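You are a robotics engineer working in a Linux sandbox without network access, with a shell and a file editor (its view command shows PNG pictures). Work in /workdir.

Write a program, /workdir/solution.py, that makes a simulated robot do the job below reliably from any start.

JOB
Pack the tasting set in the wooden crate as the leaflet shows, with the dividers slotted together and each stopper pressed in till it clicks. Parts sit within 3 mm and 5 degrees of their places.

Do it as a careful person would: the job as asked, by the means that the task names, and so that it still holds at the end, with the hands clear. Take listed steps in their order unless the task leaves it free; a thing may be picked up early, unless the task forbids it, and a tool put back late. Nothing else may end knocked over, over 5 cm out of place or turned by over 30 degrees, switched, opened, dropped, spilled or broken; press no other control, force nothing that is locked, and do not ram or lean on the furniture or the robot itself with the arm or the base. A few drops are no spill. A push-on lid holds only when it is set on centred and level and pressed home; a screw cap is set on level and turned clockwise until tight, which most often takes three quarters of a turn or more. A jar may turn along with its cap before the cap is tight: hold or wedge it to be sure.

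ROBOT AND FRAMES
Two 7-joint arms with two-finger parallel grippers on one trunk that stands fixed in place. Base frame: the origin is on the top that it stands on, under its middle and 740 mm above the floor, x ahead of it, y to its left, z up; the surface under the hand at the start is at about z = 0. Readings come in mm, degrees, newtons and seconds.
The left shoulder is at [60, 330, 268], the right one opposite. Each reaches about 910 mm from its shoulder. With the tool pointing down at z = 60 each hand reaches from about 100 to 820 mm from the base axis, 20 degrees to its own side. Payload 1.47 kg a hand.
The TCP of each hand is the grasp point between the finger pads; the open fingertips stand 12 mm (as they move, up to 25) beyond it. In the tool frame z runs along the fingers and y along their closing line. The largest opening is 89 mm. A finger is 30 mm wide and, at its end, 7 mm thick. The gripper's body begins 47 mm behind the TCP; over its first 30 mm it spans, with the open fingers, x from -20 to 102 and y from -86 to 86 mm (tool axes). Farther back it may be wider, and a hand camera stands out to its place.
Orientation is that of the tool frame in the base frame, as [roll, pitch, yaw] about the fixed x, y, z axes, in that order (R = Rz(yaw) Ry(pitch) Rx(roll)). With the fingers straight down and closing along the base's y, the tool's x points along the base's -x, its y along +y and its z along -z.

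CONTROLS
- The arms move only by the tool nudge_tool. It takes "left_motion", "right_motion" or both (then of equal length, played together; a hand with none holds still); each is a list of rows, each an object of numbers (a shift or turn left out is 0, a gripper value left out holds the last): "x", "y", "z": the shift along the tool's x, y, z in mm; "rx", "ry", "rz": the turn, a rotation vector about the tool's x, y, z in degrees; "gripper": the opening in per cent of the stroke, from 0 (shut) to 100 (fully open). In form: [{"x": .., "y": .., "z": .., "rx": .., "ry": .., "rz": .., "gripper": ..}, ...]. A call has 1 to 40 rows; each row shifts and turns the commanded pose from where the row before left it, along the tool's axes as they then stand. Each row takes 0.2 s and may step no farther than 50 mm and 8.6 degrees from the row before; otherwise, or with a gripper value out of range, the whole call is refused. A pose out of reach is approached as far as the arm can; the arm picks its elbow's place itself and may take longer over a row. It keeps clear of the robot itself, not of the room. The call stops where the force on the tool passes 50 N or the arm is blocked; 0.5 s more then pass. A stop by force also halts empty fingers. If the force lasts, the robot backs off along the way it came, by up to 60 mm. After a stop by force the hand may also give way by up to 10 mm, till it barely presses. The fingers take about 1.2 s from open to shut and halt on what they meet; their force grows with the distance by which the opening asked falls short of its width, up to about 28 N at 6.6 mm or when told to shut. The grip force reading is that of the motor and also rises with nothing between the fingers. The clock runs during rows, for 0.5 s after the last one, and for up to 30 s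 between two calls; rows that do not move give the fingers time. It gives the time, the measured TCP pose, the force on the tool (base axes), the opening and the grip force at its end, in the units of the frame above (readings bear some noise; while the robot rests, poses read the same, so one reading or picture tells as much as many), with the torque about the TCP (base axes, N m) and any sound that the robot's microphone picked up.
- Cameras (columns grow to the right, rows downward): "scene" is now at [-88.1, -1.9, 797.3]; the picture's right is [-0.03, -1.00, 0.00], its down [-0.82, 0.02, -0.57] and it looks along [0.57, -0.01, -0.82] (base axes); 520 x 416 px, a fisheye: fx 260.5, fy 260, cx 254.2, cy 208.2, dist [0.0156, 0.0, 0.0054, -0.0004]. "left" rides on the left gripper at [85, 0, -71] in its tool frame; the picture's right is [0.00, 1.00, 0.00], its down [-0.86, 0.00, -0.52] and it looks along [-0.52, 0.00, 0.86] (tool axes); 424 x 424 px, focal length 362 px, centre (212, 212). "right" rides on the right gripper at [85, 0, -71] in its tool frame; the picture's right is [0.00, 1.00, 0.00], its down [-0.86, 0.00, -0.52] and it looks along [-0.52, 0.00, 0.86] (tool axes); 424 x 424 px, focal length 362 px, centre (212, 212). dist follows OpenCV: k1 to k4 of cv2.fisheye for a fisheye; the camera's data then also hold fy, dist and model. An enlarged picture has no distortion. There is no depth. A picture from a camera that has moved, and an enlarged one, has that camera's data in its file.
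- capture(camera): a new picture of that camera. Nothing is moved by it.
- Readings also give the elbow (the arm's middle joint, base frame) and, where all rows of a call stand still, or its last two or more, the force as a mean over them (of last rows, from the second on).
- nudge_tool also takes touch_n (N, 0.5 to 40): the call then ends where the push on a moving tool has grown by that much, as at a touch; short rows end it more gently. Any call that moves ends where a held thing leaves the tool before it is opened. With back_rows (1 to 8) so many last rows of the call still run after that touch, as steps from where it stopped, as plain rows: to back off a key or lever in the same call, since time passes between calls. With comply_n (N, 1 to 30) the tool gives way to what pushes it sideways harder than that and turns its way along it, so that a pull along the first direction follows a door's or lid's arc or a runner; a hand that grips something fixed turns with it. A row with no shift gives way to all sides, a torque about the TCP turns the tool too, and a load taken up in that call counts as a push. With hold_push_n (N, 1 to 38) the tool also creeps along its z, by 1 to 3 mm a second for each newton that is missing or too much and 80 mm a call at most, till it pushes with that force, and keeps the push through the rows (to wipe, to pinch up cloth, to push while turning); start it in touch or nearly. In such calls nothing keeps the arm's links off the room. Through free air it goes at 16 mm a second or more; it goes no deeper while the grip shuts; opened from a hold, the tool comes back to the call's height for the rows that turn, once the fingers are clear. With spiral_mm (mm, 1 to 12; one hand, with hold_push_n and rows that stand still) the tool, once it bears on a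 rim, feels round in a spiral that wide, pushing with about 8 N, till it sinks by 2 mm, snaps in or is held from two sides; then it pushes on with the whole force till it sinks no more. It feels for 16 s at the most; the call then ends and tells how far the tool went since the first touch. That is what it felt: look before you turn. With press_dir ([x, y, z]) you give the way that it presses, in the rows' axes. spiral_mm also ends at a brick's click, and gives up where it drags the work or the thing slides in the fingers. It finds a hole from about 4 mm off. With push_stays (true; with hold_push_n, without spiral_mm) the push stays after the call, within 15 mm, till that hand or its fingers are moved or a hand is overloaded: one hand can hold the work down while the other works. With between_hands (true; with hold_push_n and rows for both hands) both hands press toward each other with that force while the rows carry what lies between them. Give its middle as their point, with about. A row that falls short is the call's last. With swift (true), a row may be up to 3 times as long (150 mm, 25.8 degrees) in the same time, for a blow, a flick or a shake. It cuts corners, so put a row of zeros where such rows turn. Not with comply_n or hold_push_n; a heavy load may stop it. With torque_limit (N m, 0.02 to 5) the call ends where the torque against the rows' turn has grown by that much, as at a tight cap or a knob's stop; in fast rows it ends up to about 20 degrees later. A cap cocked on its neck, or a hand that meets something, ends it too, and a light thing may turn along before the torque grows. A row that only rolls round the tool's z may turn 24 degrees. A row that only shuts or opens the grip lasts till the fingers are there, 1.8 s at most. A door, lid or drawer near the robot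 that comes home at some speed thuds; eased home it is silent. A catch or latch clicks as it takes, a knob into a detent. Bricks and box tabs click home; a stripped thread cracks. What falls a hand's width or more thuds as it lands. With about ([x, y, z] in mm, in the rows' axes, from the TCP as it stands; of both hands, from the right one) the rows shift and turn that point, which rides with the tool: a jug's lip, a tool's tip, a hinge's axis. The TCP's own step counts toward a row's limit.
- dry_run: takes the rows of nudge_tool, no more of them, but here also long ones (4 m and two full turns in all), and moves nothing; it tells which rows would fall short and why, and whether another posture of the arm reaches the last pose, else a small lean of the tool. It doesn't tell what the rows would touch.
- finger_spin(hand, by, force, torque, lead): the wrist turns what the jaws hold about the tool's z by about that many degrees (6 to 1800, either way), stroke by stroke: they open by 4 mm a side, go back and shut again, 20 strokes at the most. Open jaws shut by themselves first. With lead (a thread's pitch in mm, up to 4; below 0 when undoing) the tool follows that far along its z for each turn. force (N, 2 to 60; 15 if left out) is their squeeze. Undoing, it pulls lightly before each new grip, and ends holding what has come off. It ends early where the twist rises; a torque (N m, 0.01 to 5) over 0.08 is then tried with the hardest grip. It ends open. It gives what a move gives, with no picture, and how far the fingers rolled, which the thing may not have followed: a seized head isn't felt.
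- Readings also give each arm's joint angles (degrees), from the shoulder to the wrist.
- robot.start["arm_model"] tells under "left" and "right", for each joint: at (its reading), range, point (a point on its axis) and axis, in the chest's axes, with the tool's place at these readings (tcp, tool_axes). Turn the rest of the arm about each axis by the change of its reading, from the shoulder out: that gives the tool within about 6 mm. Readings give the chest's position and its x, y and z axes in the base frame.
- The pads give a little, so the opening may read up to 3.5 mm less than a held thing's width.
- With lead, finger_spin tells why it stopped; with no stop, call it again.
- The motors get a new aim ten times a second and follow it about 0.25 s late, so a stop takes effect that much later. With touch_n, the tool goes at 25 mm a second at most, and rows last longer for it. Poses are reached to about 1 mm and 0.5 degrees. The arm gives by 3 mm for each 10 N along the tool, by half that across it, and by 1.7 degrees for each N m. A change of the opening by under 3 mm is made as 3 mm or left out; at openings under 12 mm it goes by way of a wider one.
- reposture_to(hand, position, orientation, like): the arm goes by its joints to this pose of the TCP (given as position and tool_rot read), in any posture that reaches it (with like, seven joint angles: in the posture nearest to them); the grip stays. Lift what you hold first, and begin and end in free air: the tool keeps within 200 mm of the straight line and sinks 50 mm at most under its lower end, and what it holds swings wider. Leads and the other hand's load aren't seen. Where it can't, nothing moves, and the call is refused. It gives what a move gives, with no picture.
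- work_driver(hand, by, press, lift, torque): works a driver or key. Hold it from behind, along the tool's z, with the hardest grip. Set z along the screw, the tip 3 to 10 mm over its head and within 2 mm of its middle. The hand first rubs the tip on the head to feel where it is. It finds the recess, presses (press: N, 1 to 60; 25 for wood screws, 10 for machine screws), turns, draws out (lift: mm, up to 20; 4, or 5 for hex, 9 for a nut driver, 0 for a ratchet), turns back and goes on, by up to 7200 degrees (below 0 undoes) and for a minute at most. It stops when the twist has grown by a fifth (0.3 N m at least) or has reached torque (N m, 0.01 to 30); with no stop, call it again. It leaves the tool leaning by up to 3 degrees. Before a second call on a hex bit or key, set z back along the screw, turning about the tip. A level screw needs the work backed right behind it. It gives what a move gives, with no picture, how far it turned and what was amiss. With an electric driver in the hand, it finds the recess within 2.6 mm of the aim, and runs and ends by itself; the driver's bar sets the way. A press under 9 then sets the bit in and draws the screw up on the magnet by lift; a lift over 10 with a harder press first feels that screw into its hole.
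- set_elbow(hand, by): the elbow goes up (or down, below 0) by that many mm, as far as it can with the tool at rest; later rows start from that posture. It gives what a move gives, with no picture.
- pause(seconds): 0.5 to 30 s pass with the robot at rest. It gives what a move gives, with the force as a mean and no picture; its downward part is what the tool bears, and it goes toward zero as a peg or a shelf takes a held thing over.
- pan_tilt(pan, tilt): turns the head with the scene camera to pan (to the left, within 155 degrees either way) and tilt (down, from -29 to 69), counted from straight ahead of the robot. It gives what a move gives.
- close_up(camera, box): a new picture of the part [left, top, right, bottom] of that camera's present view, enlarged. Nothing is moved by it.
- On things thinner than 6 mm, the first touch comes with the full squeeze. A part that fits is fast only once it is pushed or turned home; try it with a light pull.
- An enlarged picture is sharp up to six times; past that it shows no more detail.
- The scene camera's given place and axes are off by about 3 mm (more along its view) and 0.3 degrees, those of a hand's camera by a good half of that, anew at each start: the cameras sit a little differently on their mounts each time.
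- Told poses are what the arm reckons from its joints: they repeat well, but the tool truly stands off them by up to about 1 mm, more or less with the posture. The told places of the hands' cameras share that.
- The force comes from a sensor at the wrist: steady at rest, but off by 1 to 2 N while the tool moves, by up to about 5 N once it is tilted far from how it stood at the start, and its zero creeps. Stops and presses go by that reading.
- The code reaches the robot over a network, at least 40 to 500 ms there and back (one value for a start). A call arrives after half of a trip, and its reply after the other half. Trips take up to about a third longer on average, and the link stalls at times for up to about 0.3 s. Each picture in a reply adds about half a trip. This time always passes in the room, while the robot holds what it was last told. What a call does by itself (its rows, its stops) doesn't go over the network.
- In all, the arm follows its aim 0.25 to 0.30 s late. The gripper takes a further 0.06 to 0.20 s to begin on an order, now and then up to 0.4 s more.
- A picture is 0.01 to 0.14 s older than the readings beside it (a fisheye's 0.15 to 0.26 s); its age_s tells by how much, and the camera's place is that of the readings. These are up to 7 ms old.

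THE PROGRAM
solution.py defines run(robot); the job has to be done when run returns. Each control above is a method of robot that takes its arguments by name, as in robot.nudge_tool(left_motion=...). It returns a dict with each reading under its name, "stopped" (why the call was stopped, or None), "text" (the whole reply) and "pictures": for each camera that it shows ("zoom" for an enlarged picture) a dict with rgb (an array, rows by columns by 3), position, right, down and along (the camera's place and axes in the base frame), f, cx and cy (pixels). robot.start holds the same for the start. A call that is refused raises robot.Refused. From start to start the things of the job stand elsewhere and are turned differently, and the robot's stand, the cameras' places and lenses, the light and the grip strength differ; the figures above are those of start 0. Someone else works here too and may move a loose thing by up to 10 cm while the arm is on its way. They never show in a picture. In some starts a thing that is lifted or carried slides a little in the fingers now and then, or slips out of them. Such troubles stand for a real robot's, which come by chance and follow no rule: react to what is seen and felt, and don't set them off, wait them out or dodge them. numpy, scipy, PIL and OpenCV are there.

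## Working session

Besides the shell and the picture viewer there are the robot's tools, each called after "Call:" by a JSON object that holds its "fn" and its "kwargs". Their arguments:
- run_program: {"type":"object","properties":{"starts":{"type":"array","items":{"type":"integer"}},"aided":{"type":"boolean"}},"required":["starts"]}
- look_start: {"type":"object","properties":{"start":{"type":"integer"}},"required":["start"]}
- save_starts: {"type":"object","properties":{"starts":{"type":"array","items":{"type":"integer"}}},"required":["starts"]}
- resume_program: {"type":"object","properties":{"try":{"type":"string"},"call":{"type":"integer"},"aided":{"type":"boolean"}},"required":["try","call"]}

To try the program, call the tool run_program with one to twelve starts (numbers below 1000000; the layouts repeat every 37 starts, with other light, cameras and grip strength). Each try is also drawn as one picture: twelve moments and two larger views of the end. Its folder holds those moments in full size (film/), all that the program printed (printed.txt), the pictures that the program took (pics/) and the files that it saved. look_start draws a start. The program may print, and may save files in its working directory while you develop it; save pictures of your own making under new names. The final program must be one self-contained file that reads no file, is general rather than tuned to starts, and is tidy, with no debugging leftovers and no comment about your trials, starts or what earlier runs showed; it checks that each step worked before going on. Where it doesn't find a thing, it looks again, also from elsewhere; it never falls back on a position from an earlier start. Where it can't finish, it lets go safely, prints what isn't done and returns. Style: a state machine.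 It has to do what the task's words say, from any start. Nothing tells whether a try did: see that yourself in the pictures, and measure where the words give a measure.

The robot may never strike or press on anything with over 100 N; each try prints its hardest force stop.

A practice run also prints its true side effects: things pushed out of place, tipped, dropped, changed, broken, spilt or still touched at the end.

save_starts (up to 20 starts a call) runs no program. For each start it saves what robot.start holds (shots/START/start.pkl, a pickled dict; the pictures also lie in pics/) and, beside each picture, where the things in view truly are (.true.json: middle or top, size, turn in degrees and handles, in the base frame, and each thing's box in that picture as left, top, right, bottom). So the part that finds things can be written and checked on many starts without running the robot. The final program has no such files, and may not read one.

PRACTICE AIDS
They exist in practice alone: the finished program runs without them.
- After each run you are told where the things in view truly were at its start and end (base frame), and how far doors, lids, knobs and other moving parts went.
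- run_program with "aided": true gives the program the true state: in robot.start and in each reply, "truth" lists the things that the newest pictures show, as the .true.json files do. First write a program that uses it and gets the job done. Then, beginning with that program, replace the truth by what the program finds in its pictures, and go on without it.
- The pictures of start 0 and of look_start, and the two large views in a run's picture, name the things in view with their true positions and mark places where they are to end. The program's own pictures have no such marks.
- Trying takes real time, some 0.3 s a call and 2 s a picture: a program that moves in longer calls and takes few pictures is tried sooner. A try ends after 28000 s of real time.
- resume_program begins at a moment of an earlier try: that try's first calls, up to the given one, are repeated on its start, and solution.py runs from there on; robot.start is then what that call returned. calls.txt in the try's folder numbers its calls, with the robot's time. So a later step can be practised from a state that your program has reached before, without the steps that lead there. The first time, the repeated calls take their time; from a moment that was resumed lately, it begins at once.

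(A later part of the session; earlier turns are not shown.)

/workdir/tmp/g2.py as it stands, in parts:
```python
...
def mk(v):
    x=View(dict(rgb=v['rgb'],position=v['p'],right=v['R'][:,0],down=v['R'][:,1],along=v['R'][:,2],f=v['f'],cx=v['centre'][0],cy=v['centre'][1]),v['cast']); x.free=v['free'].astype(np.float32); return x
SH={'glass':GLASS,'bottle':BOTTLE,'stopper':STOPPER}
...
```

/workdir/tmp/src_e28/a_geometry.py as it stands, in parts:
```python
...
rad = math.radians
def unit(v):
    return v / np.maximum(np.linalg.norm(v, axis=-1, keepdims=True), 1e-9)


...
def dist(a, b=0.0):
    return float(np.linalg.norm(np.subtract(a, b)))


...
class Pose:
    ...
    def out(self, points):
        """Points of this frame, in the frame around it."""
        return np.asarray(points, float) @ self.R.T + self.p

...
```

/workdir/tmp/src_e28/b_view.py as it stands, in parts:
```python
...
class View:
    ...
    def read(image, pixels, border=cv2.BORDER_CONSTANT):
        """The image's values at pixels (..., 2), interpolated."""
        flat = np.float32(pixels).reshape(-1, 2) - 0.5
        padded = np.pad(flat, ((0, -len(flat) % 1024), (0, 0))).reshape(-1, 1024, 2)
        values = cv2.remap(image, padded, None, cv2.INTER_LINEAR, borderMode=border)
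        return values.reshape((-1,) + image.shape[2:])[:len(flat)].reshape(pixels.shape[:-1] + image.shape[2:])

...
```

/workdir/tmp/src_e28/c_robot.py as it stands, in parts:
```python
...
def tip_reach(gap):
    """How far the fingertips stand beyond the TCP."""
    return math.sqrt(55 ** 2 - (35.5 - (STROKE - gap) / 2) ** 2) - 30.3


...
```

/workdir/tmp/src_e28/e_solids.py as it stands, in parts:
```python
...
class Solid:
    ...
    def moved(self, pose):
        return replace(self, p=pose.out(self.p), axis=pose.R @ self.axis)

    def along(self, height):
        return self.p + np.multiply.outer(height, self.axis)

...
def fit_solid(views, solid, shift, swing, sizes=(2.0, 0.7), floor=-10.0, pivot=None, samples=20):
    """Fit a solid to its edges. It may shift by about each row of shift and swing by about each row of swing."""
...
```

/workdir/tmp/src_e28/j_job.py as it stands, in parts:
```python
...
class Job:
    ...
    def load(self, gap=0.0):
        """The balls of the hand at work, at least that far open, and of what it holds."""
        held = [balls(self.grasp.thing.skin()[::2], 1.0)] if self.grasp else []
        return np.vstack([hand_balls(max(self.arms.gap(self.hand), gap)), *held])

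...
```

```bash
cd /workdir && cat src/h_plan.py
```

```text
# ---------------------------------------------------------------- planning

BACK_OFF = 70.0         # a thing is looked at, and left, from this far
TRAVEL_HEIGHT = 190.0   # of the tool, with a load that clears all things
LEAN_COST = 12.0        # for each square radian
FLIP_COST = 14.0        # for a posture with the wrist flipped
SLACK = 10.0            # a plan is looked for only if it may save this much
DIVIDER_HANDS, SOLID_HANDS = {"left": 0.0, "right": 16.0}, {"right": 0.0, "left": 8.0}     # what the use of each costs
MEETING = np.array([340.0, 0, 260])     # where one hand passes a divider to the other
GUARDED = balls(np.array([[0, 25, -25], [0, -25, -25]]), 48.0)      # the fingers, as the robot keeps them off its body
READY = {hand: np.radians([25, -25, 0, 120, 0, 85, 0]) for hand in SIDE}

# Where the pads may hold a solid: the height over its foot, the place on the pad (across, and back from the tip), a cost.
GRIPS = {GLASS: [(55, 0, 7, 0), (44, 0, 10, 0.5), (30, 0, 10, 1)],
         BOTTLE: [(84, 0, 8, 0), (44, 0, 11, 1.5), (37, 0, 11, 2), (16, 0, 11, 3), (84, 8, 6, 9), (84, -8, 6, 9)],
         STOPPER: [(18.5, x, 4, abs(x) / 3) for x in (0, 4, -4, 8, -8)] + [(16.5, x, 2.5, 7) for x in (12, -12)]}
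MOST_LEVER = {GLASS: 27.0, BOTTLE: 12.0, STOPPER: 12.0}     # held farther beside its middle, it may swing in the fingers


@dataclass
class Grasp:
    thing: object       # as it lies in the tool frame
    width: float
    opening: float      # the gap with which the fingers come and go
    cost: float = 0.0
    lever: float = 0.0  # from the thing's middle to the pads

    @property
    def edgewise(self):
        return isinstance(self.thing, Divider) and self.width > DIVIDER_HEIGHT / 2

    def tool_poses(self, target, reference):
        """Places and turns of the tool with which the held thing is where the target is."""
        if isinstance(self.thing, Divider):
            own = self.thing.pose.R
        else:
            side = unit(Y - self.thing.axis[1] * self.thing.axis)
            own = np.column_stack([np.cross(side, self.thing.axis), side, self.thing.axis])
        R = target.frames(reference) @ own.T
        return target.p - R @ self.thing.p, R


@lru_cache(None)
def solid_grasps(shape, colour):
    """The ways to hold a solid across its axis, at every angle to the fingers, that its shape allows."""
    grasps, heights = [], np.linspace(-shape.half, shape.half, 96)
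    for height, across, depth, cost in GRIPS[shape]:
        height -= shape.half
        tip = tip_reach(2 * shape.radius_at(height))
        for angle in np.radians(np.arange(-135, 136, 15)):
            axis = np.array([math.sin(angle), 0, -math.cos(angle)])
            solid = Solid(shape, colour, np.array([across, 0, tip - depth]) - height * axis, axis)
            x, _, z = solid.along(heights).T
            width = 2 * shape.radius_at(heights[(np.abs(x) < 15) & (z < tip) & (z > tip - 43)]).max()
            hand = hand_balls(width)
            if (solid.distance(hand[:, :3]) - 1.3 * hand[:, 3]).min() > -0.6 and width < 2 * shape.radius_at(height) + 4:
                grasps.append(Grasp(solid, width, 2 * shape.radius + 8, cost + 0.12 * abs(height * axis[0]), abs(height)))
    return grasps


def divider_grasp(length):
    """At its middle, with the fingertips 21 mm below its top."""
    return Grasp(Divider(length, Pose((tip_reach(DIVIDER_THICKNESS) + DIVIDER_HEIGHT - 21) * Z, FINGERS_DOWN)), DIVIDER_THICKNESS, 22.0)


def grasps_at(divider, tips, closing, forward_way, width, opening):
    """The two grasps of a divider that have the fingertips at a point, and close and point along these lines."""
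    tools = [Pose(tips - tip_reach(width) * forward_way, np.column_stack([np.cross(y, forward_way), y, forward_way]))
             for y in (closing, -closing)]
    return [Grasp(divider.moved(tool.inverse()), width, opening) for tool in tools]


def spare_grasps(divider):
    """Ways to hold a fallen divider that leave the middle of its top free: across its width, or by a corner."""
    along, normal, up = divider.pose.R.T
    half, square, plumb, grasps = divider.length / 2, -np.sign(normal[2]) * normal, unit(along[2] * along - Z), []
    for part, aside, end in product((1, 0.5, 0), (52, 66, half - 18, half - 6), (1, -1)):
        z = unit(plumb + part * (square - plumb))
        if (slant := abs(up @ z)) < 0.5:
            width = DIVIDER_HEIGHT * math.sqrt(1 - slant ** 2) + DIVIDER_THICKNESS * slant
            tips = divider.middle + end * aside * along + (DIVIDER_HEIGHT / 2 * slant - 2) * z
            grasps += [replace(grasp, cost=12 * slant + 0.05 * aside) for grasp in grasps_at(divider, tips, np.cross(z, along), z, width, width + 10)]
    for end, side in product((1, -1), repeat=2):
        z, corner = -unit(end * along + side * up), divider.middle + end * half * along + side * DIVIDER_HEIGHT / 2 * up
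        grasps += grasps_at(divider, corner + 22 * z, normal, z, DIVIDER_THICKNESS, 22.0)
    return grasps


@dataclass
class Station:
    """A tool pose at which a thing is taken or left, with the way out of it."""
    target: object
    pose: Pose
    way: np.ndarray
    q: np.ndarray       # the arm's posture, backed off
    cost: float

    @property
    def above(self):
        return self.pose.shifted(BACK_OFF * self.way)


@dataclass
class Plan:
    hand: str
    grasp: Grasp
    pick: Station
    put: Station
    dragged: bool = False
    handed: bool = False    # to the other hand, whose station put then is

    @property
    def cost(self):
        return self.grasp.cost + self.pick.cost + self.put.cost


def carried(balls_, p, R):
    """Where the balls of the tool frame are, for a batch of tool poses."""
    return balls_[:, :3] @ R.swapaxes(-1, -2) + p[..., None, :], balls_[:, 3]


def limb_balls(hand, q, gap):
    """The balls of a whole arm in one posture."""
    return np.vstack([balls(*arm_balls(hand, q)), balls(*carried(hand_balls(gap), *forward(hand, q)[:2]))])


def hands_for(thing):
    """The hands that may take a thing, also with a flipped wrist near their shoulders: a cost, the hand, and whether it is flipped."""
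    plain = [(extra, hand, False) for hand, extra in (DIVIDER_HANDS if isinstance(thing, Divider) else SOLID_HANDS).items()]
    return plain + [(extra + FLIP_COST, hand, True) for extra, hand, _ in plain if dist(thing.p[:2], shoulder(hand)[:2]) < 300]


def balls_apart(some, others):
    return (cdist(some[:, :3], others[:, :3]) - some[:, 3:] - others[:, 3]).min()


class Planner:
    def __init__(self, world, arms):
        self.world, self.arms = world, arms
        self.failed = {hand: [] for hand in SIDE}       # tool poses at which something went wrong

    def arm_room(self, hand, q):
        """The room of an arm in these postures; the robot gives the shoulders a wide berth, the other arm's most of all."""
        (p, R), (x, y, _), arm = forward(hand, q)[:2], shoulder(hand), arm_balls(hand, q)
        parts = (-y, 120, arm), (-y, 120, carried(hand_balls(STROKE)[::3], p, R)), (y, 64, carried(GUARDED, p, R))
        apart = [(post_distance(x, side, radius, 620, centres) - radii).min(-1) for side, radius, (centres, radii) in parts]
        return np.minimum.reduce([self.world.clearance(*arm), *apart])

    def arm_cost(self, hand, q, short):
        """What postures cost; endless where they fall short, lie at a limit or touch something."""
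        margin = np.degrees(joint_margin(q))
        room = self.arm_room(hand, q)
        stretch = (rad(25) - q[..., 3]).clip(0) + (rad(15) - np.abs(q[..., 5])).clip(0)
        cost = 0.3 * (20 - margin).clip(0) + 0.3 * (AMPLE - room) + 20 * stretch + 0.7 * np.abs(q - self.arms.joints(hand)).max(-1)
        return np.where((short < 1) & (margin > 5) & (room > 0), cost, np.inf)

    def station(self, hand, targets, grasp, without, least=1.5, slanted=False, flipped=None):
        """The best station for any of the targets, with at least that much room.

        Its way is upright, or may be slanted with the tool. Unless told otherwise, the wrist stays as it is.
        """
        poses = [grasp.tool_poses(target, self.world.crate.R[:, 1]) for target in targets]
        p, R = (np.concatenate(part) for part in zip(*poses))
        index = np.repeat(np.arange(len(targets)), len(poses[0][0]))
        opened = hand_balls(grasp.opening)
        keep = R[:, 2, 2] < 0.04
        p, R, index = p[keep], R[keep], index[keep]
        room = self.world.clearance(*carried(np.vstack([opened, finger_balls(grasp.width)]), p, R), without)
        if not (room > least).any():
            return None
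        p, R, index, room = (part[room > least] for part in (p, R, index, room))
        q, short = posture(hand, p, R, is_flipped(self.arms.joints(hand)) if flipped is None else flipped)
        lean = np.arccos(-R[:, 2, 2].clip(-1, 1))
        cost = self.arm_cost(hand, q, short) + LEAN_COST * lean ** 2
        cost += 3 * (np.linalg.norm(R - self.arms.tool(hand).R, axis=(1, 2)) > 0.2)
        for pose in self.failed[hand]:
            cost += 20 * (np.linalg.norm(p - pose.p, axis=1) < 25) * (np.linalg.norm(R - pose.R, axis=(1, 2)) < 0.5)
        order = np.argsort(cost + 1.2 * (8 - room).clip(0))[:min(10, np.isfinite(cost).sum())]
        options = [(i, Z, 0.0) for i in order] + [(i, -R[i, :, 2], 2.0) for i in order if slanted and 0.2 < lean[i] < 1.1]
        if not options:
            return None
        order, way, extra = (np.array(part) for part in zip(*options))
        p, R, room = p[order], R[order], room[order]
        load = balls(grasp.thing.skin()[::3])
        for back in (8, 18, 32, 50, BACK_OFF):
            own = grasp.thing.distance(opened[:, :3] + back * way[:, None] @ R) - opened[:, 3]
            room = np.minimum.reduce([room, self.world.clearance(*carried(opened, p + back * way, R), without), 4 * own.min(1) - 3])
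            if back > 30:
                room = np.minimum(room, 4 + self.world.room(*carried(load, p + back * way, R), without).min(1))
        q, short = follow(hand, q[order], p + BACK_OFF * way, R, 2)
        extra = extra + 20 * (follow(hand, q, p + (TRAVEL_HEIGHT - p[:, 2:]).clip(0) * Z, R, 3)[1] > 1)
        cost = np.where((room > least) & (short < 1), cost[order] + extra + 1.2 * (8 - room).clip(0), np.inf)
        i = cost.argmin()
        return Station(targets[index[order[i]]], Pose(p[i], R[i]), way[i], q[i], cost[i]) if cost[i] < 70 else None

    def press_station(self, hand, top):
        """A station at which the shut fingertips are at this point."""
        spot = Solid(STOPPER, "", top - STOPPER.half * Z, Z)
        tips = Solid(STOPPER, "", (tip_reach(0) + STOPPER.half) * Z, -Z)
        grasp = Grasp(tips, 0.0, 32.0)
        return self.station(hand, [spot], grasp, spot, -20.0) or self.station(hand, [spot], grasp, spot, -20.0, flipped=False)

    def plan(self, hand, flipped, thing, goals, limit):
        """The best way, below a cost limit, to bring a thing to one of the goals, which all have the same tilt."""
        if isinstance(thing, Divider):
            options = [(0.0, divider_grasp(thing.length))]
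        else:
            options = [(grasp.cost + LEAN_COST * sum((math.acos(-grasp.thing.axis[2]) - end.tilt) ** 2 for end in (thing, goals[0])),
                        grasp) for grasp in solid_grasps(thing.shape, thing.colour)
                       if grasp.lever * max(math.sin(end.tilt) for end in (thing, goals[0])) < MOST_LEVER[thing.shape]]
        best = None
        for bound, grasp in sorted(options, key=lambda option: option[0]):
            if bound + SLACK > limit:
                break
            pick = self.station(hand, [thing], grasp, thing, slanted=True, flipped=flipped)
            put = pick and grasp.cost + pick.cost < limit and self.station(hand, goals, grasp, thing, flipped=flipped)
            if put and Plan(hand, grasp, pick, put).cost < limit:
                best = Plan(hand, grasp, pick, put)
                limit = best.cost
        return best

    def best_plan(self, thing, stages):
        """The best plan for any of the stages: sets of goals, each with the cost of what is then left to do."""
        best, least = None, 100.0
        for later, goals in stages:
            for extra, hand, flipped in hands_for(thing):
                plan = self.plan(hand, flipped, thing, goals, least - later - extra)
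                if plan:
                    best, least = plan, plan.cost + later + extra
        return best

    def drag_plan(self, solid):
        """The best way to draw a solid along the table, out of a tight place; for that, any grasp will do."""
        world, plans = self.world, []
        shifts = np.concatenate([length * heading(np.radians(np.arange(0, 360, 30))) for length in (50, 90)])
        ways = shifts[:, None] * np.linspace(0.15, 1, 6)[:, None]
        skin = solid.skin() + ways[:, :, None]
        space = np.minimum(world.room(skin, 0.0, solid, 70.0), world.wood_distance(skin)).min(-1)
        free = (space.min(1) > 0) & (world.ground(skin).max((1, 2)) <= world.ground(solid.skin()).max())
        for (hand, extra), grasp in product(SOLID_HANDS.items(), solid_grasps(solid.shape, solid.colour)):
            grasp = replace(grasp, opening=grasp.width + 8)
            if pick := self.station(hand, [solid], grasp, solid, slanted=True, flipped=False):
                R = np.tile(pick.pose.R, (len(shifts), 1, 1))
                room = world.clearance(*carried(hand_balls(grasp.opening), pick.pose.p + ways, R[:, None]), solid).min(1)
                q, short = follow(hand, np.tile(pick.q, (len(shifts), 1)), pick.above.p + shifts, R, 3)
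                cost = np.where(free & (room > 1), extra + self.arm_cost(hand, q, short) - 0.4 * space[:, -1], np.inf)
                i = cost.argmin()
                put = Station(replace(solid, p=solid.p + shifts[i]), pick.pose.shifted(shifts[i]), pick.way, q[i], cost[i])
                plans += [Plan(hand, grasp, pick, put, dragged=True)] * int(cost[i] < np.inf)
        return min(plans, key=lambda plan: plan.cost, default=None)

    def meeting(self, giver, flipped, grasp):
        """Stations in the air at which a held divider is given and taken, with both hands leaning alike and long ways out; or None."""
        hands, grasps = (giver, OTHER[giver]), (grasp, divider_grasp(grasp.thing.length))
        give, take = (each.thing.pose.inverse() for each in grasps)
        R = about_z(np.radians(np.arange(0, 360, 20))) @ between(unit(give.R[:, 2] + take.R[:, 2]), -Z)
        p, options = MEETING - DIVIDER_HEIGHT / 2 * R[:, :, 2], []
        for tools in ((give, take), (give, flat_pose(0, 0, 0, math.pi) @ take)):
            stations = []
            for hand, tool in zip(hands, tools):
                at, axes = p + R @ tool.p, R @ tool.R
                ways, (q, short) = -2.2 * axes[:, :, 2], posture(hand, at, axes, flipped and hand == giver)
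                back, also_short = follow(hand, q, at + BACK_OFF * ways, axes, 4)
                costs = self.arm_cost(hand, q, short) + self.arm_cost(hand, back, also_short)
                stations.append([Station(Divider(grasp.thing.length, Pose(p[i], R[i])), Pose(at[i], axes[i]), ways[i], q[i], cost)
                                 for i, cost in enumerate(costs)])
            for pair in zip(*stations):
                limbs = (limb_balls(hand, station.q, each.opening) for hand, station, each in zip(hands, pair, grasps))
                if (cost := pair[0].cost + pair[1].cost) < np.inf and (room := balls_apart(*limbs)) > 6:
                    options.append((cost - 0.5 * min(room, 30), pair))
        return min(options, key=lambda option: option[0], default=(0, None))[1]

    def rescue_plan(self, divider, goal):
        """The best way to take a fallen divider anyhow, so that the other hand can take it over and bring it to its goal."""
        plans = []
        for extra, hand, flipped in hands_for(divider):
            if put := self.station(OTHER[hand], [goal], divider_grasp(divider.length), divider, flipped=False):
                plans += [Plan(hand, replace(grasp, cost=grasp.cost + extra), pick, put, handed=True) for grasp in spare_grasps(divider)
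                          if (pick := self.station(hand, [divider], grasp, divider, slanted=True, flipped=flipped))]
        plans.sort(key=lambda plan: plan.cost)
        return next((plan for plan in plans if self.meeting(plan.hand, is_flipped(plan.pick.q), plan.grasp)), None)

    def push_plan(self, divider, goal):
        """The best way to push a fallen divider lengthwise with shut fingers, till it can be taken."""
        world, plans = self.world, []
        for end, aside, length, (twist, behind) in product((1, -1), (0, 8, -8), (34, 70), ((90, 20), (0, 11))):
            way = unit(-end * divider.pose.R[:, 0] * [1, 1, 0])
            tips = divider.middle + end * divider.length / 2 * divider.pose.R[:, 0] - behind * way + aside * np.cross(Z, way)
            tips[2] = max(tips[2] - 6, world.ground(tips[None], False)[0] + 2)
            pushed, shifts = divider.moved(Pose(length * way, np.eye(3))), np.linspace(0.2, 1, 5)[:, None] * (length + 4) * way
            if world.wood_distance(pushed.skin()).min() < min(0, world.wood_distance(divider.skin()).min()) - 1:
                continue
            grasps = grasps_at(divider, tips, about_z(rad(twist)) @ way, -Z, 0.0, 0.0)
            for (extra, hand, flipped), grasp in product(hands_for(divider), grasps):
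                pick = self.station(hand, [divider], grasp, divider, flipped=flipped)
                if pick and world.clearance(*carried(hand_balls(0), pick.pose.p + shifts, pick.pose.R), divider).min() > 1:
                    put = Station(pushed, pick.pose.shifted(shifts[-1]), Z, pick.q, extra + 0.2 * length + 0.3 * abs(aside))
                    plans.append(Plan(hand, grasp, pick, put))
        plans.sort(key=lambda plan: plan.cost)
        later = Planner(copy(world), self.arms)
        later.world.dividers = [other for other in world.dividers if other is not divider]
        return next((plan for plan in plans[:8] if later.rescue_plan(plan.put.target, goal)), None)

    def shift_plan(self, thing, goal):
        """A way to shift a thing that can't be lifted where it lies, if there is one."""
        if isinstance(thing, Solid):
            return self.drag_plan(thing)
        return self.push_plan(thing, goal) if thing.fallen else None

    def resting_goals(self, solid, shun=None):
        """Stages on the table: standing, and lying or a little above that."""
        spots = self.world.spots(solid, 5, shun) if isinstance(solid, Solid) else []
        if not spots:
            return []
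        height, rise = solid.shape.stances[1]
        axes = math.cos(rise) * heading(np.radians(np.arange(90, 271, 45))) + math.sin(rise) * Z
        return ([(20, [replace(solid, p=spot + (solid.shape.half + 1) * Z, axis=Z) for spot in spots])]
                + [(42 + drop, [replace(solid, p=spot + (height + drop) * Z, axis=axis) for spot in spots[:3] for axis in axes])
                   for drop in ((1, 6, 11) if solid.shape is STOPPER else (1,))])

    def refuge(self, hand, grasp, pick):
        """A station at which to get rid of a held thing: on a free spot, or else where it was taken."""
        for _, goals in self.resting_goals(grasp.thing.moved(pick.pose)):
            station = self.station(hand, goals, grasp, None, 0.0)
            if station:
                return station
        return pick

    def viewpoint(self, hand, point, tried, taken):
        """A tool pose from which the hand's camera sees a point closely, from a side that is still missing."""
        yaws = np.radians(np.arange(0, 360, 20))
        R = np.concatenate([tool_down(yaws, rad(dip) - CAMERA_DIP) for dip in (50, 66)])
        sight = R @ [-math.cos(CAMERA_DIP), 0, math.sin(CAMERA_DIP)]
        p = point - 290 * sight - R @ CAMERA_AT
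        q, short = posture(hand, p, R)
        line_of_sight = point - np.arange(50, 200, 12)[:, None] * sight[:, None]
        hidden = np.minimum(self.world.room(line_of_sight, 0.0), self.world.wood_distance(line_of_sight)).min(1)
        cost = self.arm_cost(hand, q, short) + np.repeat([0, 2], len(yaws)) + (12 - hidden).clip(0)
        cost[self.world.clearance(*carried(hand_balls(STROKE), p, R)) < 12] = np.inf
        for pose in tried:
            apart = np.abs(wrap(np.tile(yaws, 2) - pose.yaw - math.pi))
            cost += np.where(apart < rad(30), np.inf, 12 * (rad(110) - apart).clip(0) * any(pose is other for other in taken))
        i = cost.argmin()
        return Pose(p[i], R[i]) if cost[i] < np.inf else None

    def route(self, hand, goal, q_goal, load, floor):
        """Poses that lead to the goal: up, across as low as there is room above the floor, and down."""
        start, q_start = self.arms.tool(hand), self.arms.joints(hand)
        if is_flipped(q_start) != is_flipped(q_goal):
            return None
        for knots in ([q_goal], [READY[hand], q_goal])[:1 if is_flipped(q_goal) else 2]:
            knots.insert(0, written_like(q_start, knots[0]))
            q = np.vstack(knots[:1] + [np.linspace(a, b, 2 + int(np.abs(a - b).max() / rad(4)))[1:] for a, b in zip(knots, knots[1:])])
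            p, R = forward(hand, q)[:2]
            part = np.linspace(0, 1, len(q))[:, None]
            p += (1 - part) * (start.p - p[0]) + part * (goal.p - p[-1])
            R[0], R[-1], p[:, 2] = start.R, goal.R, np.linspace(start.p[2], goal.p[2], len(q))
            centres, radii = carried(load, p, R)
            ends = self.world.clearance(centres[[0, -1]], radii).min()
            lowest = (p[:, 2] - (centres[..., 2] - radii).min(1)).max() + floor
            for least, level in product((12, min(ends, 12) - 2), lowest + np.array([0, 20, 45, 75, 110, 150, 200, 260])):
                across = np.column_stack([p[:, :2], p[:, 2].clip(level)])
                legs = [np.linspace(start.p, across[0], 5)[:-1], across, np.linspace(across[-1], goal.p, 5)[1:]]
                path, at = np.vstack(legs), np.r_[[0] * 4, 0:len(q), [-1] * 4]
                room = self.world.clearance(*carried(load, path, R[at]))
                if room.min() > min(ends, 8) - 2 and room[4:-4].min() > (min(ends, 12) - 2 if level < p[[0, -1], 2].max() else least):
                    postures, short = follow(hand, q[at], path, R[at], 3)
                    if short.max() < 3 and self.arm_room(hand, postures).min() > 0:
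                        return [start, *map(Pose, across, R), goal]
        return None
```

```bash
cd /workdir && sleep 420; cat tmp/g1_037*.txt | cut -c1-200 | tail -30; ls tmp/inhand_037*
```

```text
The tasting set is packed.
037_start119 38 993 993
Trouble in state take: stopped in row 5 (right hand): the held thing left the tool; the commanded pose is now the measured one
Trouble in state take: the orange bottle isn't seen where it was
Trouble in state take: stopped in row 5 (right hand): the held thing left the tool; the commanded pose is now the measured one
Trouble in state carry: stopped in row 10 (right hand): the held thing left the tool; the commanded pose is now the measured one
The tasting set is packed.
037_start126 35 1211 1211
Trouble in state take: stopped in row 5 (right hand): the held thing left the tool; the commanded pose is now the measured one
Trouble in state take: stopped in row 5 (right hand): the held thing left the tool; the commanded pose is now the measured one
The tasting set is packed.
037_start138 40 1224 1224
Trouble in state press_stopper: the stopper isn't on its bottle
Trouble in state seat_solid: the orange glass doesn't go in
Trouble in state seat_solid: the orange glass doesn't go in
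Trouble in state seat_solid: the orange glass doesn't go in
Trouble in state seat_solid: the orange glass doesn't go in
Trouble in state seat_solid: the orange glass doesn't go in
Trouble in state seat_solid: the orange glass doesn't go in
Trouble in state seat_solid: the orange glass doesn't go in
Trouble in state seat_solid: the orange glass doesn't go in
Trouble in state seat_solid: the orange glass doesn't go in
Trouble in state seat_solid: the orange glass doesn't go in
stopped diverged at 1797: dry_run was pause 1797
037_start142 95 1797 1997
Trouble in state take: stopped in row 5 (left hand): the held thing left the tool; the commanded pose is now the measured one
Trouble in state take: stopped in row 5 (right hand): the held thing left the tool; the commanded pose is now the measured one
Trouble in state take: the blue glass isn't seen where it was
The tasting set is packed.
037_start146 40 1265 1265
tmp/inhand_037_start112.pkl
tmp/inhand_037_start117.pkl
tmp/inhand_037_start118.pkl
tmp/inhand_037_start119.pkl
tmp/inhand_037_start126.pkl
tmp/inhand_037_start138.pkl
tmp/inhand_037_start142.pkl
tmp/inhand_037_start146.pkl
```

```bash
cd /workdir && cat src/c_robot.py src/i_arm.py
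```

```text
# ---------------------------------------------------------------- the robot's own shape

SIDE, OTHER = {"left": -1, "right": 1}, {"left": "right", "right": "left"}
JOINT_LOW = np.radians([-175, -116, -175, -3, -175, -95, -175])
JOINT_HIGH = np.radians([175, 118, 175, 181, 175, 178, 175])
STROKE = 88.8
CAMERA_AT = np.array([85.3, 0.0, -70.6])     # in the tool frame
CAMERA_DIP = rad(58.84)                      # below level, with the tool pointing down
FINGERS_DOWN = np.diag([-1.0, 1.0, -1.0])


def tool_down(yaw, lean=0.0):
    return about_z(yaw) @ turn(lean * Y) @ FINGERS_DOWN


def shoulder(hand):
    return np.array([60.0, -330.0 * SIDE[hand], 268.0])


def forward(hand, q):
    """TCP, tool axes, joint places and joint axes for joint angles (..., 7)."""
    links = [shoulder(hand), (0, 0, 0), (0, 0, 293), (52.5, 0, 0), (-77.5, 0, 342.5), (0, 0, 0), (-76, 0, 97)]
    R = np.broadcast_to(np.eye(3), q.shape[:-1] + (3, 3))
    p, places, axes = 0.0, [], []
    for i, link in enumerate(links):
        axis = Y if i % 2 else SIDE[hand] * Z
        p = p + R @ np.array(link, float)
        places.append(p)
        axes.append(R @ axis)
        R = R @ turn(q[..., i, None] * axis)
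    return p + 149.8 * R[..., 2], R * [-1, -1, 1], np.stack(places, -2), np.stack(axes, -2)


def joint_margin(q):
    return np.minimum(q - JOINT_LOW, JOINT_HIGH - q).min(-1)


def follow(hand, q, p, R, steps=8):
    """The joints that a straight move to (p, R) ends in, kept off their limits, and how far it falls short."""
    p0, R0, _, _ = forward(hand, q)
    swing = rotvec(R @ R0.swapaxes(-1, -2))
    for part in [*np.linspace(0, 1, steps + 1)[1:], 1, 1, 1]:
        tcp, tool, places, axes = forward(hand, q)
        error = np.concatenate([p0 + part * (p - p0) - tcp,
                                300 * rotvec(turn(part * swing) @ R0 @ tool.swapaxes(-1, -2))], -1)
        J = np.concatenate([np.cross(axes, tcp[..., None, :] - places), 300 * axes], -1)
        solver = J @ np.linalg.inv(J.swapaxes(-1, -2) @ J + 60 * np.eye(6))
        relief = np.clip(q, JOINT_LOW + rad(18), JOINT_HIGH - rad(18)) - q
        step = relief + (solver @ (error - (relief[..., None, :] @ J)[..., 0, :])[..., None])[..., 0]
        step *= np.minimum(1, 0.5 / np.abs(step).max(-1, keepdims=True).clip(1e-9))
        q = np.clip(q + step, JOINT_LOW + rad(2), JOINT_HIGH - rad(2))
    return q, np.linalg.norm(error, axis=-1)


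def posture(hand, p, R, flipped=False):
    """An elbow-up posture for tool poses, and how far it falls short. With the wrist flipped, it reaches nearer in."""
    reach = p - 200 * R[..., 2] - shoulder(hand)
    azimuth = np.arctan2(reach[..., 1], reach[..., 0])
    yaw = np.arctan2(-R[..., 1, 0] - R[..., 0, 1], R[..., 1, 1] - R[..., 0, 0])
    seed = np.radians([80, -25, -80, 140, 150, -45, 15] if flipped else [0, -25, 0, 125, 0, 80, 180])
    q = np.broadcast_to(seed, azimuth.shape + (7,)).copy()
    q[..., 0] += SIDE[hand] * azimuth
    q[..., 6] = wrap(q[..., 6] + SIDE[hand] * (azimuth - yaw)).clip(-rad(165), rad(165))
    return follow(hand, q, p, R, 10)


def is_flipped(q):
    return abs(q[4]) > rad(125)


def written_like(q, other):
    """Of the two sets of shoulder angles that give a posture, the one nearer to another posture's."""
    twin = np.r_[wrap(q[0] + math.pi), -q[1], wrap(q[2] + math.pi), q[3:]]
    return min(q, twin, key=lambda angles: np.abs(angles - other).sum())


def tip_reach(gap):
    """How far the fingertips stand beyond the TCP."""
    return math.sqrt(55 ** 2 - (35.5 - (STROKE - gap) / 2) ** 2) - 30.3


def box_points(xs, ys, zs, spacing):
    """Points on the faces of a box."""
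    ticks = [np.linspace(a, b, max(2, math.ceil(abs(b - a) / spacing) + 1)) for a, b in (xs, ys, zs)]
    grid = np.stack(np.meshgrid(*ticks, indexing="ij"), -1)
    face = np.ones(grid.shape[:3], bool)
    face[1:-1, 1:-1, 1:-1] = False
    return grid[face]


def balls(points, radius=0.0):
    return np.column_stack([points, np.broadcast_to(radius, len(points))])


def finger_parts(gap):
    """The convex parts of one finger, each as balls (x, y, z, radius) in the tool frame."""
    y, tip = gap / 2, tip_reach(gap)
    elbow = [np.interp(gap, [0, 44, STROKE], v) for v in ([46, 64, 79], [-45, -53, -70])]
    link = [(x, *yz) for yz in np.linspace((y + 11, tip - 46), elbow, 7) for x in (-4, 4)]
    return [balls(box_points((-15.5, 15.5), (y, y + 7), (tip - 43, tip), 8)),
            balls(box_points((-9, 9), (y + 7, y + 13.5), (tip - 43, tip - 10), 9)),
            balls(link, 7.5)]


def finger_balls(gap):
    finger = np.vstack(finger_parts(gap))
    return np.vstack([finger, finger * [1, -1, 1, 1]])


def hand_balls(gap):
    body = [(x * w, y, z, 10) for z, w in ((-57, 13), (-80, 17), (-105, 21), (-135, 24))
            for x in (-1, 1) for y in (-41, -20, 0, 20, 41)]
    back = [(-41, y, z, 11) for y in (-9, 9) for z in (-93, -112)]
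    camera = [(96, 0, -84, 20), (75, 0, -101, 8), (55, 0, -114, 8)]
    wrist = [(0, 0, z, 44) for z in (-170, -205, -245)] + [(0, y, -172, 13) for y in (-48, 48)]
    return np.vstack([finger_balls(gap), body, back, camera, wrist])


def arm_balls(hand, q):
    """Balls along the forearm and wrist for postures (..., 7)."""
    places = forward(hand, q)[2]
    elbow, wrist, flange = places[..., 3, :], places[..., 4, :], places[..., 6, :]
    centres = np.stack([elbow + t * (wrist - elbow) for t in (0, 0.3, 0.55, 0.8, 1)] + [(wrist + flange) / 2], -2)
    return centres, np.array([85, 80, 75, 70, 65, 50.0])


def hide_robot(view, joints, tools, gaps, own=None):
    """Mark what the arms, the fingers and the head's mast hide in a view."""
    around = unit(box_points((-1, 1), (-1, 1), (-1, 1), 1))

    def capsule(a, b, radius):
        for t in np.linspace(0, 1, 5)[:-1]:
            view.hide(np.vstack([a + (b - a) * s + radius * around for s in (t, t + 0.25)]))
    close = view.pose.p[2] < 340        # a hand's camera close to the things has the robot's trunk behind them
    if not close:
        view.hide(box_points((-100, 76), (-28, 28), (95, 108), 200))
        view.hide(np.vstack([53 * heading(np.linspace(0, 6.3, 16)) + z * Z for z in (0, 60)]))
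        capsule(np.array([-20.0, 0, 110]), np.array([-90.0, 0, 520]), 22)
    for hand in SIDE:
        places, axes = forward(hand, joints[hand])[2:]
        if not close:
            foot = shoulder(hand) * [1, 1, 0]
            view.hide(np.vstack([foot + r * heading(np.linspace(0, 6.3, 16)) + z * Z for r, z in ((66, 0), (56, 230))]))
            capsule(places[1] - 55 * axes[1], places[1] + 55 * axes[1], 68)
            capsule(places[1], places[3], 85)
        for part in finger_parts(gaps[hand]):
            for flip in (1, -1):
                hull = (part[:, None, :3] + (part[:, None, 3:] + 0.4) * around).reshape(-1, 3)
                view.hide(tools[hand].out(hull * [1, flip, 1]))
        if hand != own:
            capsule(places[3], places[4], 80)
            capsule(places[4], tools[hand].out([0, 0, -95]), 62)
            capsule(tools[hand].out([30, 0, -125]), tools[hand].out([96, 0, -84]), 20)


def calibrate_mount(views):
    """The shift of a hand's camera, found from the outline of its open fingers. Views are in the tool frame."""
    y = STROKE / 2
    edges = mirrored(np.vstack([line((11, y + 0.7, 12), (-10, y + 0.7, 12), (0, -0.7, 0.7), 1.2),
                                line((-15, y + 0.2, 6), (-15, y + 0.25, -15), (-0.7, -0.7, 0), 1.2),
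                                line((16, y + 6.7, 9), (16, y + 6.7, 2), Y, 0.6),
                                line((14.2, y + 3, 11.5), (14.2, y + 6, 11.5), Z, 0.2)]), 1)

    def score(shifts, blur):
        points, total = edges[:, :3] - shifts[:, None], 0
        for view in views:
            step = view.steps(view.colour(blur), points, edges[:, 3:], 1.3 * blur + 0.3)
            total = total + (strength(step, 0.4) - 0.5 * soft(step[..., 0], 0.4)).mean(1)
        return total / len(views)
    shift, _ = maximise(lambda s: score(s, 2.5), [0, 0, 0], [1.8] * 3, 7, 200)
    return maximise(lambda s: score(s, 0.8), shift, [0.4] * 3)



# ---------------------------------------------------------------- arms and cameras

class Trouble(Exception):
    """A step didn't go as planned."""


GIVE = 1.2      # N for each mm that the tool is sent into something firm


def as_step(change):
    return dict(zip(("x", "y", "z", "rx", "ry", "rz"), map(float, [*change.p, *np.degrees(rotvec(change.R))])))


def snapped(start, pose):
    """The arm goes by whole steps of 1 mm and half a degree: the nearest to a pose that they lead to."""
    def whole(change, step):
        return np.where(np.abs(change) > 0.65 * step, np.round(change / step) * step, 0.0)
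    return Pose(start.p + whole(pose.p - start.p, 1.0), turn(whole(rotvec(pose.R @ start.R.T), rad(0.5))) @ start.R)


def steps_along(start, poses, mm, degrees=8.0):
    """Rows that lead through the poses, with a rest at each sharp corner."""
    rows, direction = [], None
    for pose in poses:
        shift = pose.p - start.p
        if dist(shift) > 5:
            if direction is not None and unit(shift) @ direction < 0.7:
                rows += [{}, {}]
            direction = unit(shift)
        count = math.ceil(max(dist(shift) / mm, start.angle_to(pose) / rad(degrees)) - 1e-6)
        way = [start.towards(pose, part) for part in np.linspace(0, 1, count + 1)]
        rows += [as_step(a.inverse() @ b) for a, b in zip(way, way[1:])]
        start = pose
    return rows


class Arms:
    def __init__(self, robot):
        self.robot, self.readings = robot, robot.start

    def tool(self, hand):
        return Pose(np.array(self.readings[f"{hand}_position"], float),
                    Rotation.from_euler("xyz", self.readings[f"{hand}_tool_rot"], degrees=True).as_matrix())

    def joints(self, hand):
        return np.radians(self.readings[f"{hand}_joint angles"])

    def gap(self, hand):
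        return self.readings[f"{hand}_finger_gap"]

    def force(self, hand):
        return np.array(self.readings[f"{hand}_wrist_force"], float)

    def play(self, hand, rows, touch=None):
        """Run rows; tells whether a touch ended them."""
        for first in range(0, len(rows), 40):
            self.readings = self.robot.nudge_tool(**{f"{hand}_motion": rows[first:first + 40]}, **({"touch_n": touch} if touch else {}))
            stop = self.readings["stopped"]
            if stop and touch and "as much as was asked" in stop:
                return True
            if stop:
                raise Trouble(stop)
        return False

    def hindrance(self, hand, poses):
        """What would keep the arm from going through the poses, if anything."""
        picks = np.unique(np.r_[0, 1, np.linspace(0, len(poses) - 1, 36).astype(int), len(poses) - 2].clip(0, len(poses) - 1))
        rows = steps_along(self.tool(hand), [poses[i] for i in picks], 4000, 170)
        rows = [row for row in rows if row]
        text = self.robot.dry_run(**{f"{hand}_motion": rows})["text"] if rows else ""
        return "" if "every row is in reach" in text else text

    def move(self, hand, poses, mm=45.0, touch=None, gap=None):
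        start = self.tool(hand)
        rows = steps_along(start, [*poses[:-1], snapped(start, poses[-1])], mm) + [{}]
        if gap is not None:
            rows[0] = dict(rows[0], gripper=100 * gap / STROKE)
        return self.play(hand, rows, touch)

    def reach(self, hand, pose, touch=None):
        """Make up what the tool is short of a pose, and come to rest."""
        for _ in range(2):
            tool = self.tool(hand)
            if not steps_along(tool, [snapped(tool, pose)], 25.0):
                return False
            if self.move(hand, [pose], 25.0, touch):
                return True
        if dist(self.tool(hand).p, pose.p) > 3:
            raise Trouble("the arm falls short")
        return False

    def shift(self, hand, shifts):
        """Shift the tool's aim, which lies beyond the tool while that bears on something."""
        R = self.tool(hand).R
        self.play(hand, [as_step(Pose(shift @ R, np.eye(3))) for shift in shifts] + [{}])

    def grip(self, hand, gap):
        self.play(hand, [{"gripper": 100 * gap / STROKE}, {}, {}])

    def rest(self):
        self.readings = self.robot.pause(seconds=0.5)

    def raise_elbow(self, hand, q):
        """Bring the elbow back up, if it has sagged from where it is in that posture."""
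        sag = forward(hand, q)[2][3, 2] - self.readings[f"{hand}_elbow"][2]
        if sag > 15:
            self.readings = self.robot.set_elbow(hand=hand, by=float(sag))

    def reposture(self, hand, q):
        """Go to a posture by the joints; tells whether the robot found a way."""
        p, R = forward(hand, q)[:2]
        try:
            self.readings = self.robot.reposture_to(hand=hand, position=p.tolist(), like=np.degrees(q).tolist(),
                                                    orientation=Rotation.from_matrix(R).as_euler("xyz", degrees=True).tolist())
        except self.robot.Refused:
            return False
        return is_flipped(self.joints(hand)) == is_flipped(q)


@dataclass
class Shot:
    """A picture, and how the arms stood."""
    camera: str
    picture: dict
    joints: dict
    tools: dict
    gaps: dict


class Eyes:
    def __init__(self, robot, arms):
        self.robot, self.arms = robot, arms
        self.plain = dict(robot.start["pictures"])       # each camera's last picture that was not enlarged
        self.casts = {camera: np.zeros(2) for camera in self.plain}
        self.mounts = {hand: arms.tool(hand).inverse() @ View(self.plain[hand]).pose for hand in SIDE}
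        self.head = None
        self.correction = None                           # of the scene camera's pose, as the head now stands

    def turn_head(self, pan, tilt):
        if self.head != (pan, tilt):
            self.head, self.correction = (pan, tilt), None
            self.arms.readings = self.robot.pan_tilt(pan=pan, tilt=tilt)
            self.arms.rest()
            self.shoot("scene")

    def shoot(self, camera, at=None, half=0.0):
        """Take a picture; with a point, an enlarged one that reaches about that far around it."""
        if at is None:
            picture = self.plain[camera] = self.robot.capture(camera=camera)["pictures"][camera]
        else:
            plain = View(self.plain[camera])
            if camera in SIDE:
                plain.pose = self.arms.tool(camera) @ self.mounts[camera]
            size = np.array(plain.free.shape[::-1], float)
            reach = min(half * plain.f / dist(at, plain.pose.p), size.min() / 2)
            centre = plain.project(at).clip(reach, size - reach)
            picture = self.robot.close_up(camera=camera, box=[*map(float, centre - reach), *map(float, centre + reach)])["pictures"]["zoom"]
        return Shot(camera, picture, *({hand: read(hand) for hand in SIDE} for read in (self.arms.joints, self.arms.tool, self.arms.gap)))

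    def develop(self, shot):
        view = View(shot.picture, self.casts[shot.camera])
        if shot.camera in SIDE:
            view.pose = shot.tools[shot.camera] @ self.mounts[shot.camera]
        elif self.correction:
            view.pose = self.correction @ view.pose
        hide_robot(view, shot.joints, shot.tools, shot.gaps, shot.camera)
        return view

    def look(self, camera, at=None, half=0.0):
        return self.develop(self.shoot(camera, at, half))

    def calibrate(self, shots):
        """Learn a camera's colour cast and, for a hand with open fingers, its true place; gives the views."""
        camera = shots[0].camera
        self.casts[camera] = np.median([colour_cast(shot.picture["rgb"]) for shot in shots], axis=0)
        if camera in SIDE:
            views = [View(shot.picture, self.casts[camera]) for shot in shots]
            for view in views:
                view.pose = self.mounts[camera]
            self.mounts[camera] = self.mounts[camera].shifted(calibrate_mount(views)[0])
        return [self.develop(shot) for shot in shots]
```

```bash
cd /workdir && time python3 tmp/g2.py 2>&1 | cut -c1-170 | awk '!/037_start142/ || 1' | head -90
```

```text
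101 958 blue glass top 0.57 (err 3.9 tilt 20/17) | 0.46 ch 2.8 err 1.3 tilt 17 | 0.56 ch 2.1 err 6.8 tilt 21
101 964 blue glass top 0.66 (err 3.6 tilt 3/0) | 0.63 ch 1.4 err 2.5 tilt 0 | 0.66 ch 2.2 err 5.6 tilt 3
103 365 green bottle top 0.51 (err 0.9 tilt 0/0) | 0.49 ch 1.2 err 1.2 tilt 0 | 0.59 ch 3.9 err 4.4 tilt 1
103 424 blue bottle top 0.41 (err 0.7 tilt 0/0) | 0.50 ch 3.4 err 3.8 tilt 0 | 0.51 ch 4.8 err 6.8 tilt 3
103 557 brown stopper top 0.00 | 0.00 ch 0.0 | 0.00 ch 0.0
103 644 orange glass top 0.55 (err 3.8 tilt 1/6) | 0.50 ch 0.6 err 3.4 tilt 6 | 0.46 ch 15.5 err 9.2 tilt 17
104 910 orange glass top 0.54 (err 4.1 tilt 1/0) | 0.50 ch 4.1 err 1.0 tilt 0 | 0.45 ch 22.3 err 10.5 tilt 22
104 968 blue glass top 0.62 (err 4.4 tilt 0/0) | 0.61 ch 5.6 err 1.7 tilt 0 | 0.65 ch 4.3 err 2.1 tilt 1
104 1272 green glass top 0.67 (err 1.3 tilt 2/0) | 0.59 ch 0.0 err 1.3 tilt 0 | 0.76 ch 7.4 err 5.7 tilt 6
107 1620 green bottle top 0.55 (err 0.7 tilt 0/0) | 0.52 ch 0.1 err 0.6 tilt 0 | 0.62 ch 5.3 err 7.5 tilt 3
107 2134 orange glass top 0.00 | 0.00 ch 0.0 | 0.00 ch 0.0
109 597 orange bottle top 0.00 (err 2.8 tilt 15/13) | 0.00 ch 0.0 err 2.8 tilt 13 | 0.00 ch 0.0 err 2.8 tilt 13
109 604 orange bottle top 0.46 (err 3.9 tilt 2/0) | 0.38 ch 0.5 err 4.1 tilt 0 | 0.48 ch 10.0 err 6.8 tilt 9
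109 739 green bottle top 0.47 (err 1.2 tilt 0/0) | 0.43 ch 0.1 err 1.2 tilt 0 | 0.56 ch 5.6 err 6.4 tilt 3
109 876 brown stopper top 0.58 | 0.59 ch 0.0 | 0.65 ch 12.7
109 1166 orange glass top 0.00 | 0.00 ch 0.0 | 0.00 ch 0.0
t95 509 orange bottle top 0.71 (err 4.8 tilt 90/90) | 0.62 ch 0.2 err 4.9 tilt 90 | 0.52 ch 16.8 err 10.1 tilt 103
t95 516 orange bottle top 0.57 (err 4.3 tilt 1/0) | 0.60 ch 2.0 err 2.4 tilt 0 | 0.48 ch 15.4 err 11.0 tilt 12
t95 741 brown stopper top 0.36 | 0.50 ch 0.3 | 0.52 ch 4.3
t95 919 brown stopper top 0.62 | 0.59 ch 0.4 | 0.74 ch 7.0
t95 927 brown stopper top 0.51 | 0.55 ch 0.7 | 0.58 ch 5.3
t95 1218 orange glass top 0.13 | 0.52 ch 7.4 | 0.46 ch 19.8
112 931 green glass top 0.64 (err 0.6 tilt 1/0) | 0.54 ch 0.1 err 0.5 tilt 0 | 0.71 ch 3.9 err 5.0 tilt 2
117 954 green glass top 0.63 (err 1.4 tilt 0/0) | 0.56 ch 1.4 err 2.1 tilt 0 | 0.72 ch 2.6 err 3.9 tilt 5
117 960 green glass top 0.58 (err 1.6 tilt 0/0) | 0.49 ch 0.1 err 1.6 tilt 0 | 0.67 ch 2.8 err 2.9 tilt 3
118 545 orange bottle top 0.48 (err 0.5 tilt 1/0) | 0.38 ch 0.6 err 0.6 tilt 0 | 0.55 ch 4.1 err 3.4 tilt 0
118 1066 green glass top 0.78 (err 3.7 tilt 86/89) | 0.78 ch 1.2 err 3.9 tilt 89 | 0.78 ch 3.6 err 3.8 tilt 91
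118 1071 green glass top 0.75 (err 3.6 tilt 3/0) | 0.31 ch 0.6 err 3.0 tilt 0 | 0.75 ch 1.3 err 2.8 tilt 1
119 406 green bottle top 0.41 (err 2.0 tilt 1/0) | 0.39 ch 4.0 err 2.4 tilt 0 | 0.50 ch 18.5 err 7.1 tilt 16
119 427 green bottle top 0.49 (err 1.6 tilt 0/0) | 0.47 ch 3.3 err 3.4 tilt 0 | 0.57 ch 5.6 err 8.0 tilt 3
126 342 blue bottle top 0.49 (err 0.5 tilt 0/0) | 0.43 ch 0.2 err 0.7 tilt 0 | 0.57 ch 6.9 err 8.6 tilt 3
126 374 green bottle top 0.51 (err 1.3 tilt 0/0) | 0.43 ch 0.1 err 1.3 tilt 0 | 0.58 ch 5.7 err 5.9 tilt 1
126 521 orange bottle top 0.43 (err 0.8 tilt 4/0) | 0.30 ch 1.3 err 1.4 tilt 0 | 0.52 ch 17.0 err 3.3 tilt 18
126 1102 green glass top 0.42 (err 0.8 tilt 86/84) | 0.41 ch 10.6 err 10.6 tilt 84 | 0.60 ch 7.0 err 9.7 tilt 93
126 1107 green glass top 0.60 (err 9.5 tilt 80/86) | 0.59 ch 0.1 err 9.5 tilt 86 | 0.53 ch 11.2 err 15.6 tilt 69
138 343 green bottle top 0.45 (err 0.4 tilt 0/0) | 0.40 ch 0.1 err 0.4 tilt 0 | 0.52 ch 4.5 err 4.8 tilt 1
138 350 green bottle top 0.41 (err 0.6 tilt 0/0) | 0.38 ch 0.4 err 0.8 tilt 0 | 0.50 ch 4.0 err 4.5 tilt 2
138 1085 green glass top 0.44 (err 2.8 tilt 87/82) | 0.39 ch 0.4 err 3.0 tilt 82 | 0.53 ch 4.6 err 7.3 tilt 83
138 1091 green glass top 0.55 (err 1.9 tilt 90/86) | 0.50 ch 0.6 err 2.5 tilt 86 | 0.67 ch 5.3 err 6.9 tilt 87
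142 479 orange bottle top 0.58 (err 0.9 tilt 90/90) | 0.56 ch 0.6 err 1.2 tilt 90 | 0.66 ch 6.0 err 4.5 tilt 88
142 594 brown stopper top 0.26 | 0.26 ch 1.6 | 0.30 ch 7.3
142 601 brown stopper top 0.23 | 0.23 ch 1.6 | 0.38 ch 6.0
142 608 brown stopper top 0.28 | 0.43 ch 4.4 | 0.64 ch 9.3
142 615 brown stopper top 0.19 | 0.22 ch 12.0 | 0.34 ch 7.8
635
real	1m0.880s
user	1m0.316s
sys	0m0.551s
```

```bash
cd /workdir && cat > tmp/g8.py <<'EOF'
import sys
__name__='x'
exec(open('/workdir/tmp/g2.py').read())
rng=np.random.default_rng(0)
D=[(r,d) for r,d in D if not (r=='142' and d['i']>601) and not (r=='126' and d['i']==1107)]
rows=[]
for k,(run,d) in enumerate(D):
    if k%2!=int(sys.argv[1]): continue
    tool=Pose(*d['tool']); true=Solid(SH[d['shape']],d['colour'],d['p'],d['axis']).moved(tool); views=[mk(d['view'])]
    x,y,z=tool.R.T; pads=tool.out((tip_reach(d['width'])-8)*Z)
    for slide in (0,rng.uniform(5,9)*rng.choice([1,1,-1])):
        solid=replace(true,p=true.p-slide*unit(y[2]*y-Z))
        top=fit_solid(views,solid,0.6*tool.R.T,rad(1)*y)[1]; r=[d['shape'],slide,top]
        for shift,swing in ((5*unit(y[2]*y-Z),[]),([2*x,2*z],rad(10)*y)):
            seen,value=fit_solid(views,solid,shift,swing,(4.0,2.0,0.7),pivot=pads)
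            r+=[value,dist(seen.along(-seen.shape.half),solid.along(-solid.shape.half)),dist(seen.along(-seen.shape.half),true.along(-solid.shape.half))]
        rows.append(r)
pickle.dump(rows,open('/workdir/tmp/g8_%s.pkl'%sys.argv[1],'wb'))
EOF
(python3 tmp/g8.py 0 &); python3 tmp/g8.py 1; sleep 8; cat > tmp/g9.py <<'EOF'
import pickle,numpy as np
R=[r for k in '01' for r in pickle.load(open('/workdir/tmp/g8_%s.pkl'%k,'rb'))]
for l1,l2,least in ((0.1,0.15,0.34),(0.15,0.25,0.4),(0.15,0.25,0.45),(0.2,0.3,0.45),(0.12,9,0.4),(0.15,9,0.4),(0.25,0.25,0.45)):
    s='%.2f %.2f %.2f: '%(l1,l2,least)
    for sh in ('glass','bottle','stopper'):
        fp=n0=ok=bad=n1=0
        for name,slide,top,v1,c1,e1,v2,c2,e2 in R:
            if name!=sh: continue
            err=abs(slide); ch=False
            for v,c,e,l in ((v1,c1,e1,l1),(v2,c2,e2,l2)):
                if c<3: top=max(top,v)
                elif v>max(top+l,least): top=v; err=e; ch=True
            if slide==0: n0+=1; fp+=ch
            else: n1+=1; ok+=ch and err<3.5; bad+=ch and err>5
        s+=' %s fp %d/%d ok %d bad %d /%d |'%(sh,fp,n0,ok,bad,n1)
    print(s)
EOF
python3 tmp/g9.py
```

```text
0.10 0.15 0.34:  glass fp 2/311 ok 210 bad 3 /311 | bottle fp 0/146 ok 67 bad 9 /146 | stopper fp 1/96 ok 53 bad 0 /96 |
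0.15 0.25 0.40:  glass fp 1/311 ok 197 bad 2 /311 | bottle fp 0/146 ok 42 bad 4 /146 | stopper fp 0/96 ok 51 bad 0 /96 |
0.15 0.25 0.45:  glass fp 1/311 ok 195 bad 2 /311 | bottle fp 0/146 ok 41 bad 4 /146 | stopper fp 0/96 ok 49 bad 0 /96 |
0.20 0.30 0.45:  glass fp 1/311 ok 188 bad 2 /311 | bottle fp 0/146 ok 18 bad 3 /146 | stopper fp 0/96 ok 48 bad 0 /96 |
0.12 9.00 0.40:  glass fp 1/311 ok 205 bad 2 /311 | bottle fp 0/146 ok 53 bad 2 /146 | stopper fp 0/96 ok 52 bad 0 /96 |
0.15 9.00 0.40:  glass fp 1/311 ok 197 bad 2 /311 | bottle fp 0/146 ok 42 bad 2 /146 | stopper fp 0/96 ok 51 bad 0 /96 |
0.25 0.25 0.45:  glass fp 1/311 ok 176 bad 2 /311 | bottle fp 0/146 ok 7 bad 6 /146 | stopper fp 0/96 ok 46 bad 0 /96 |
```

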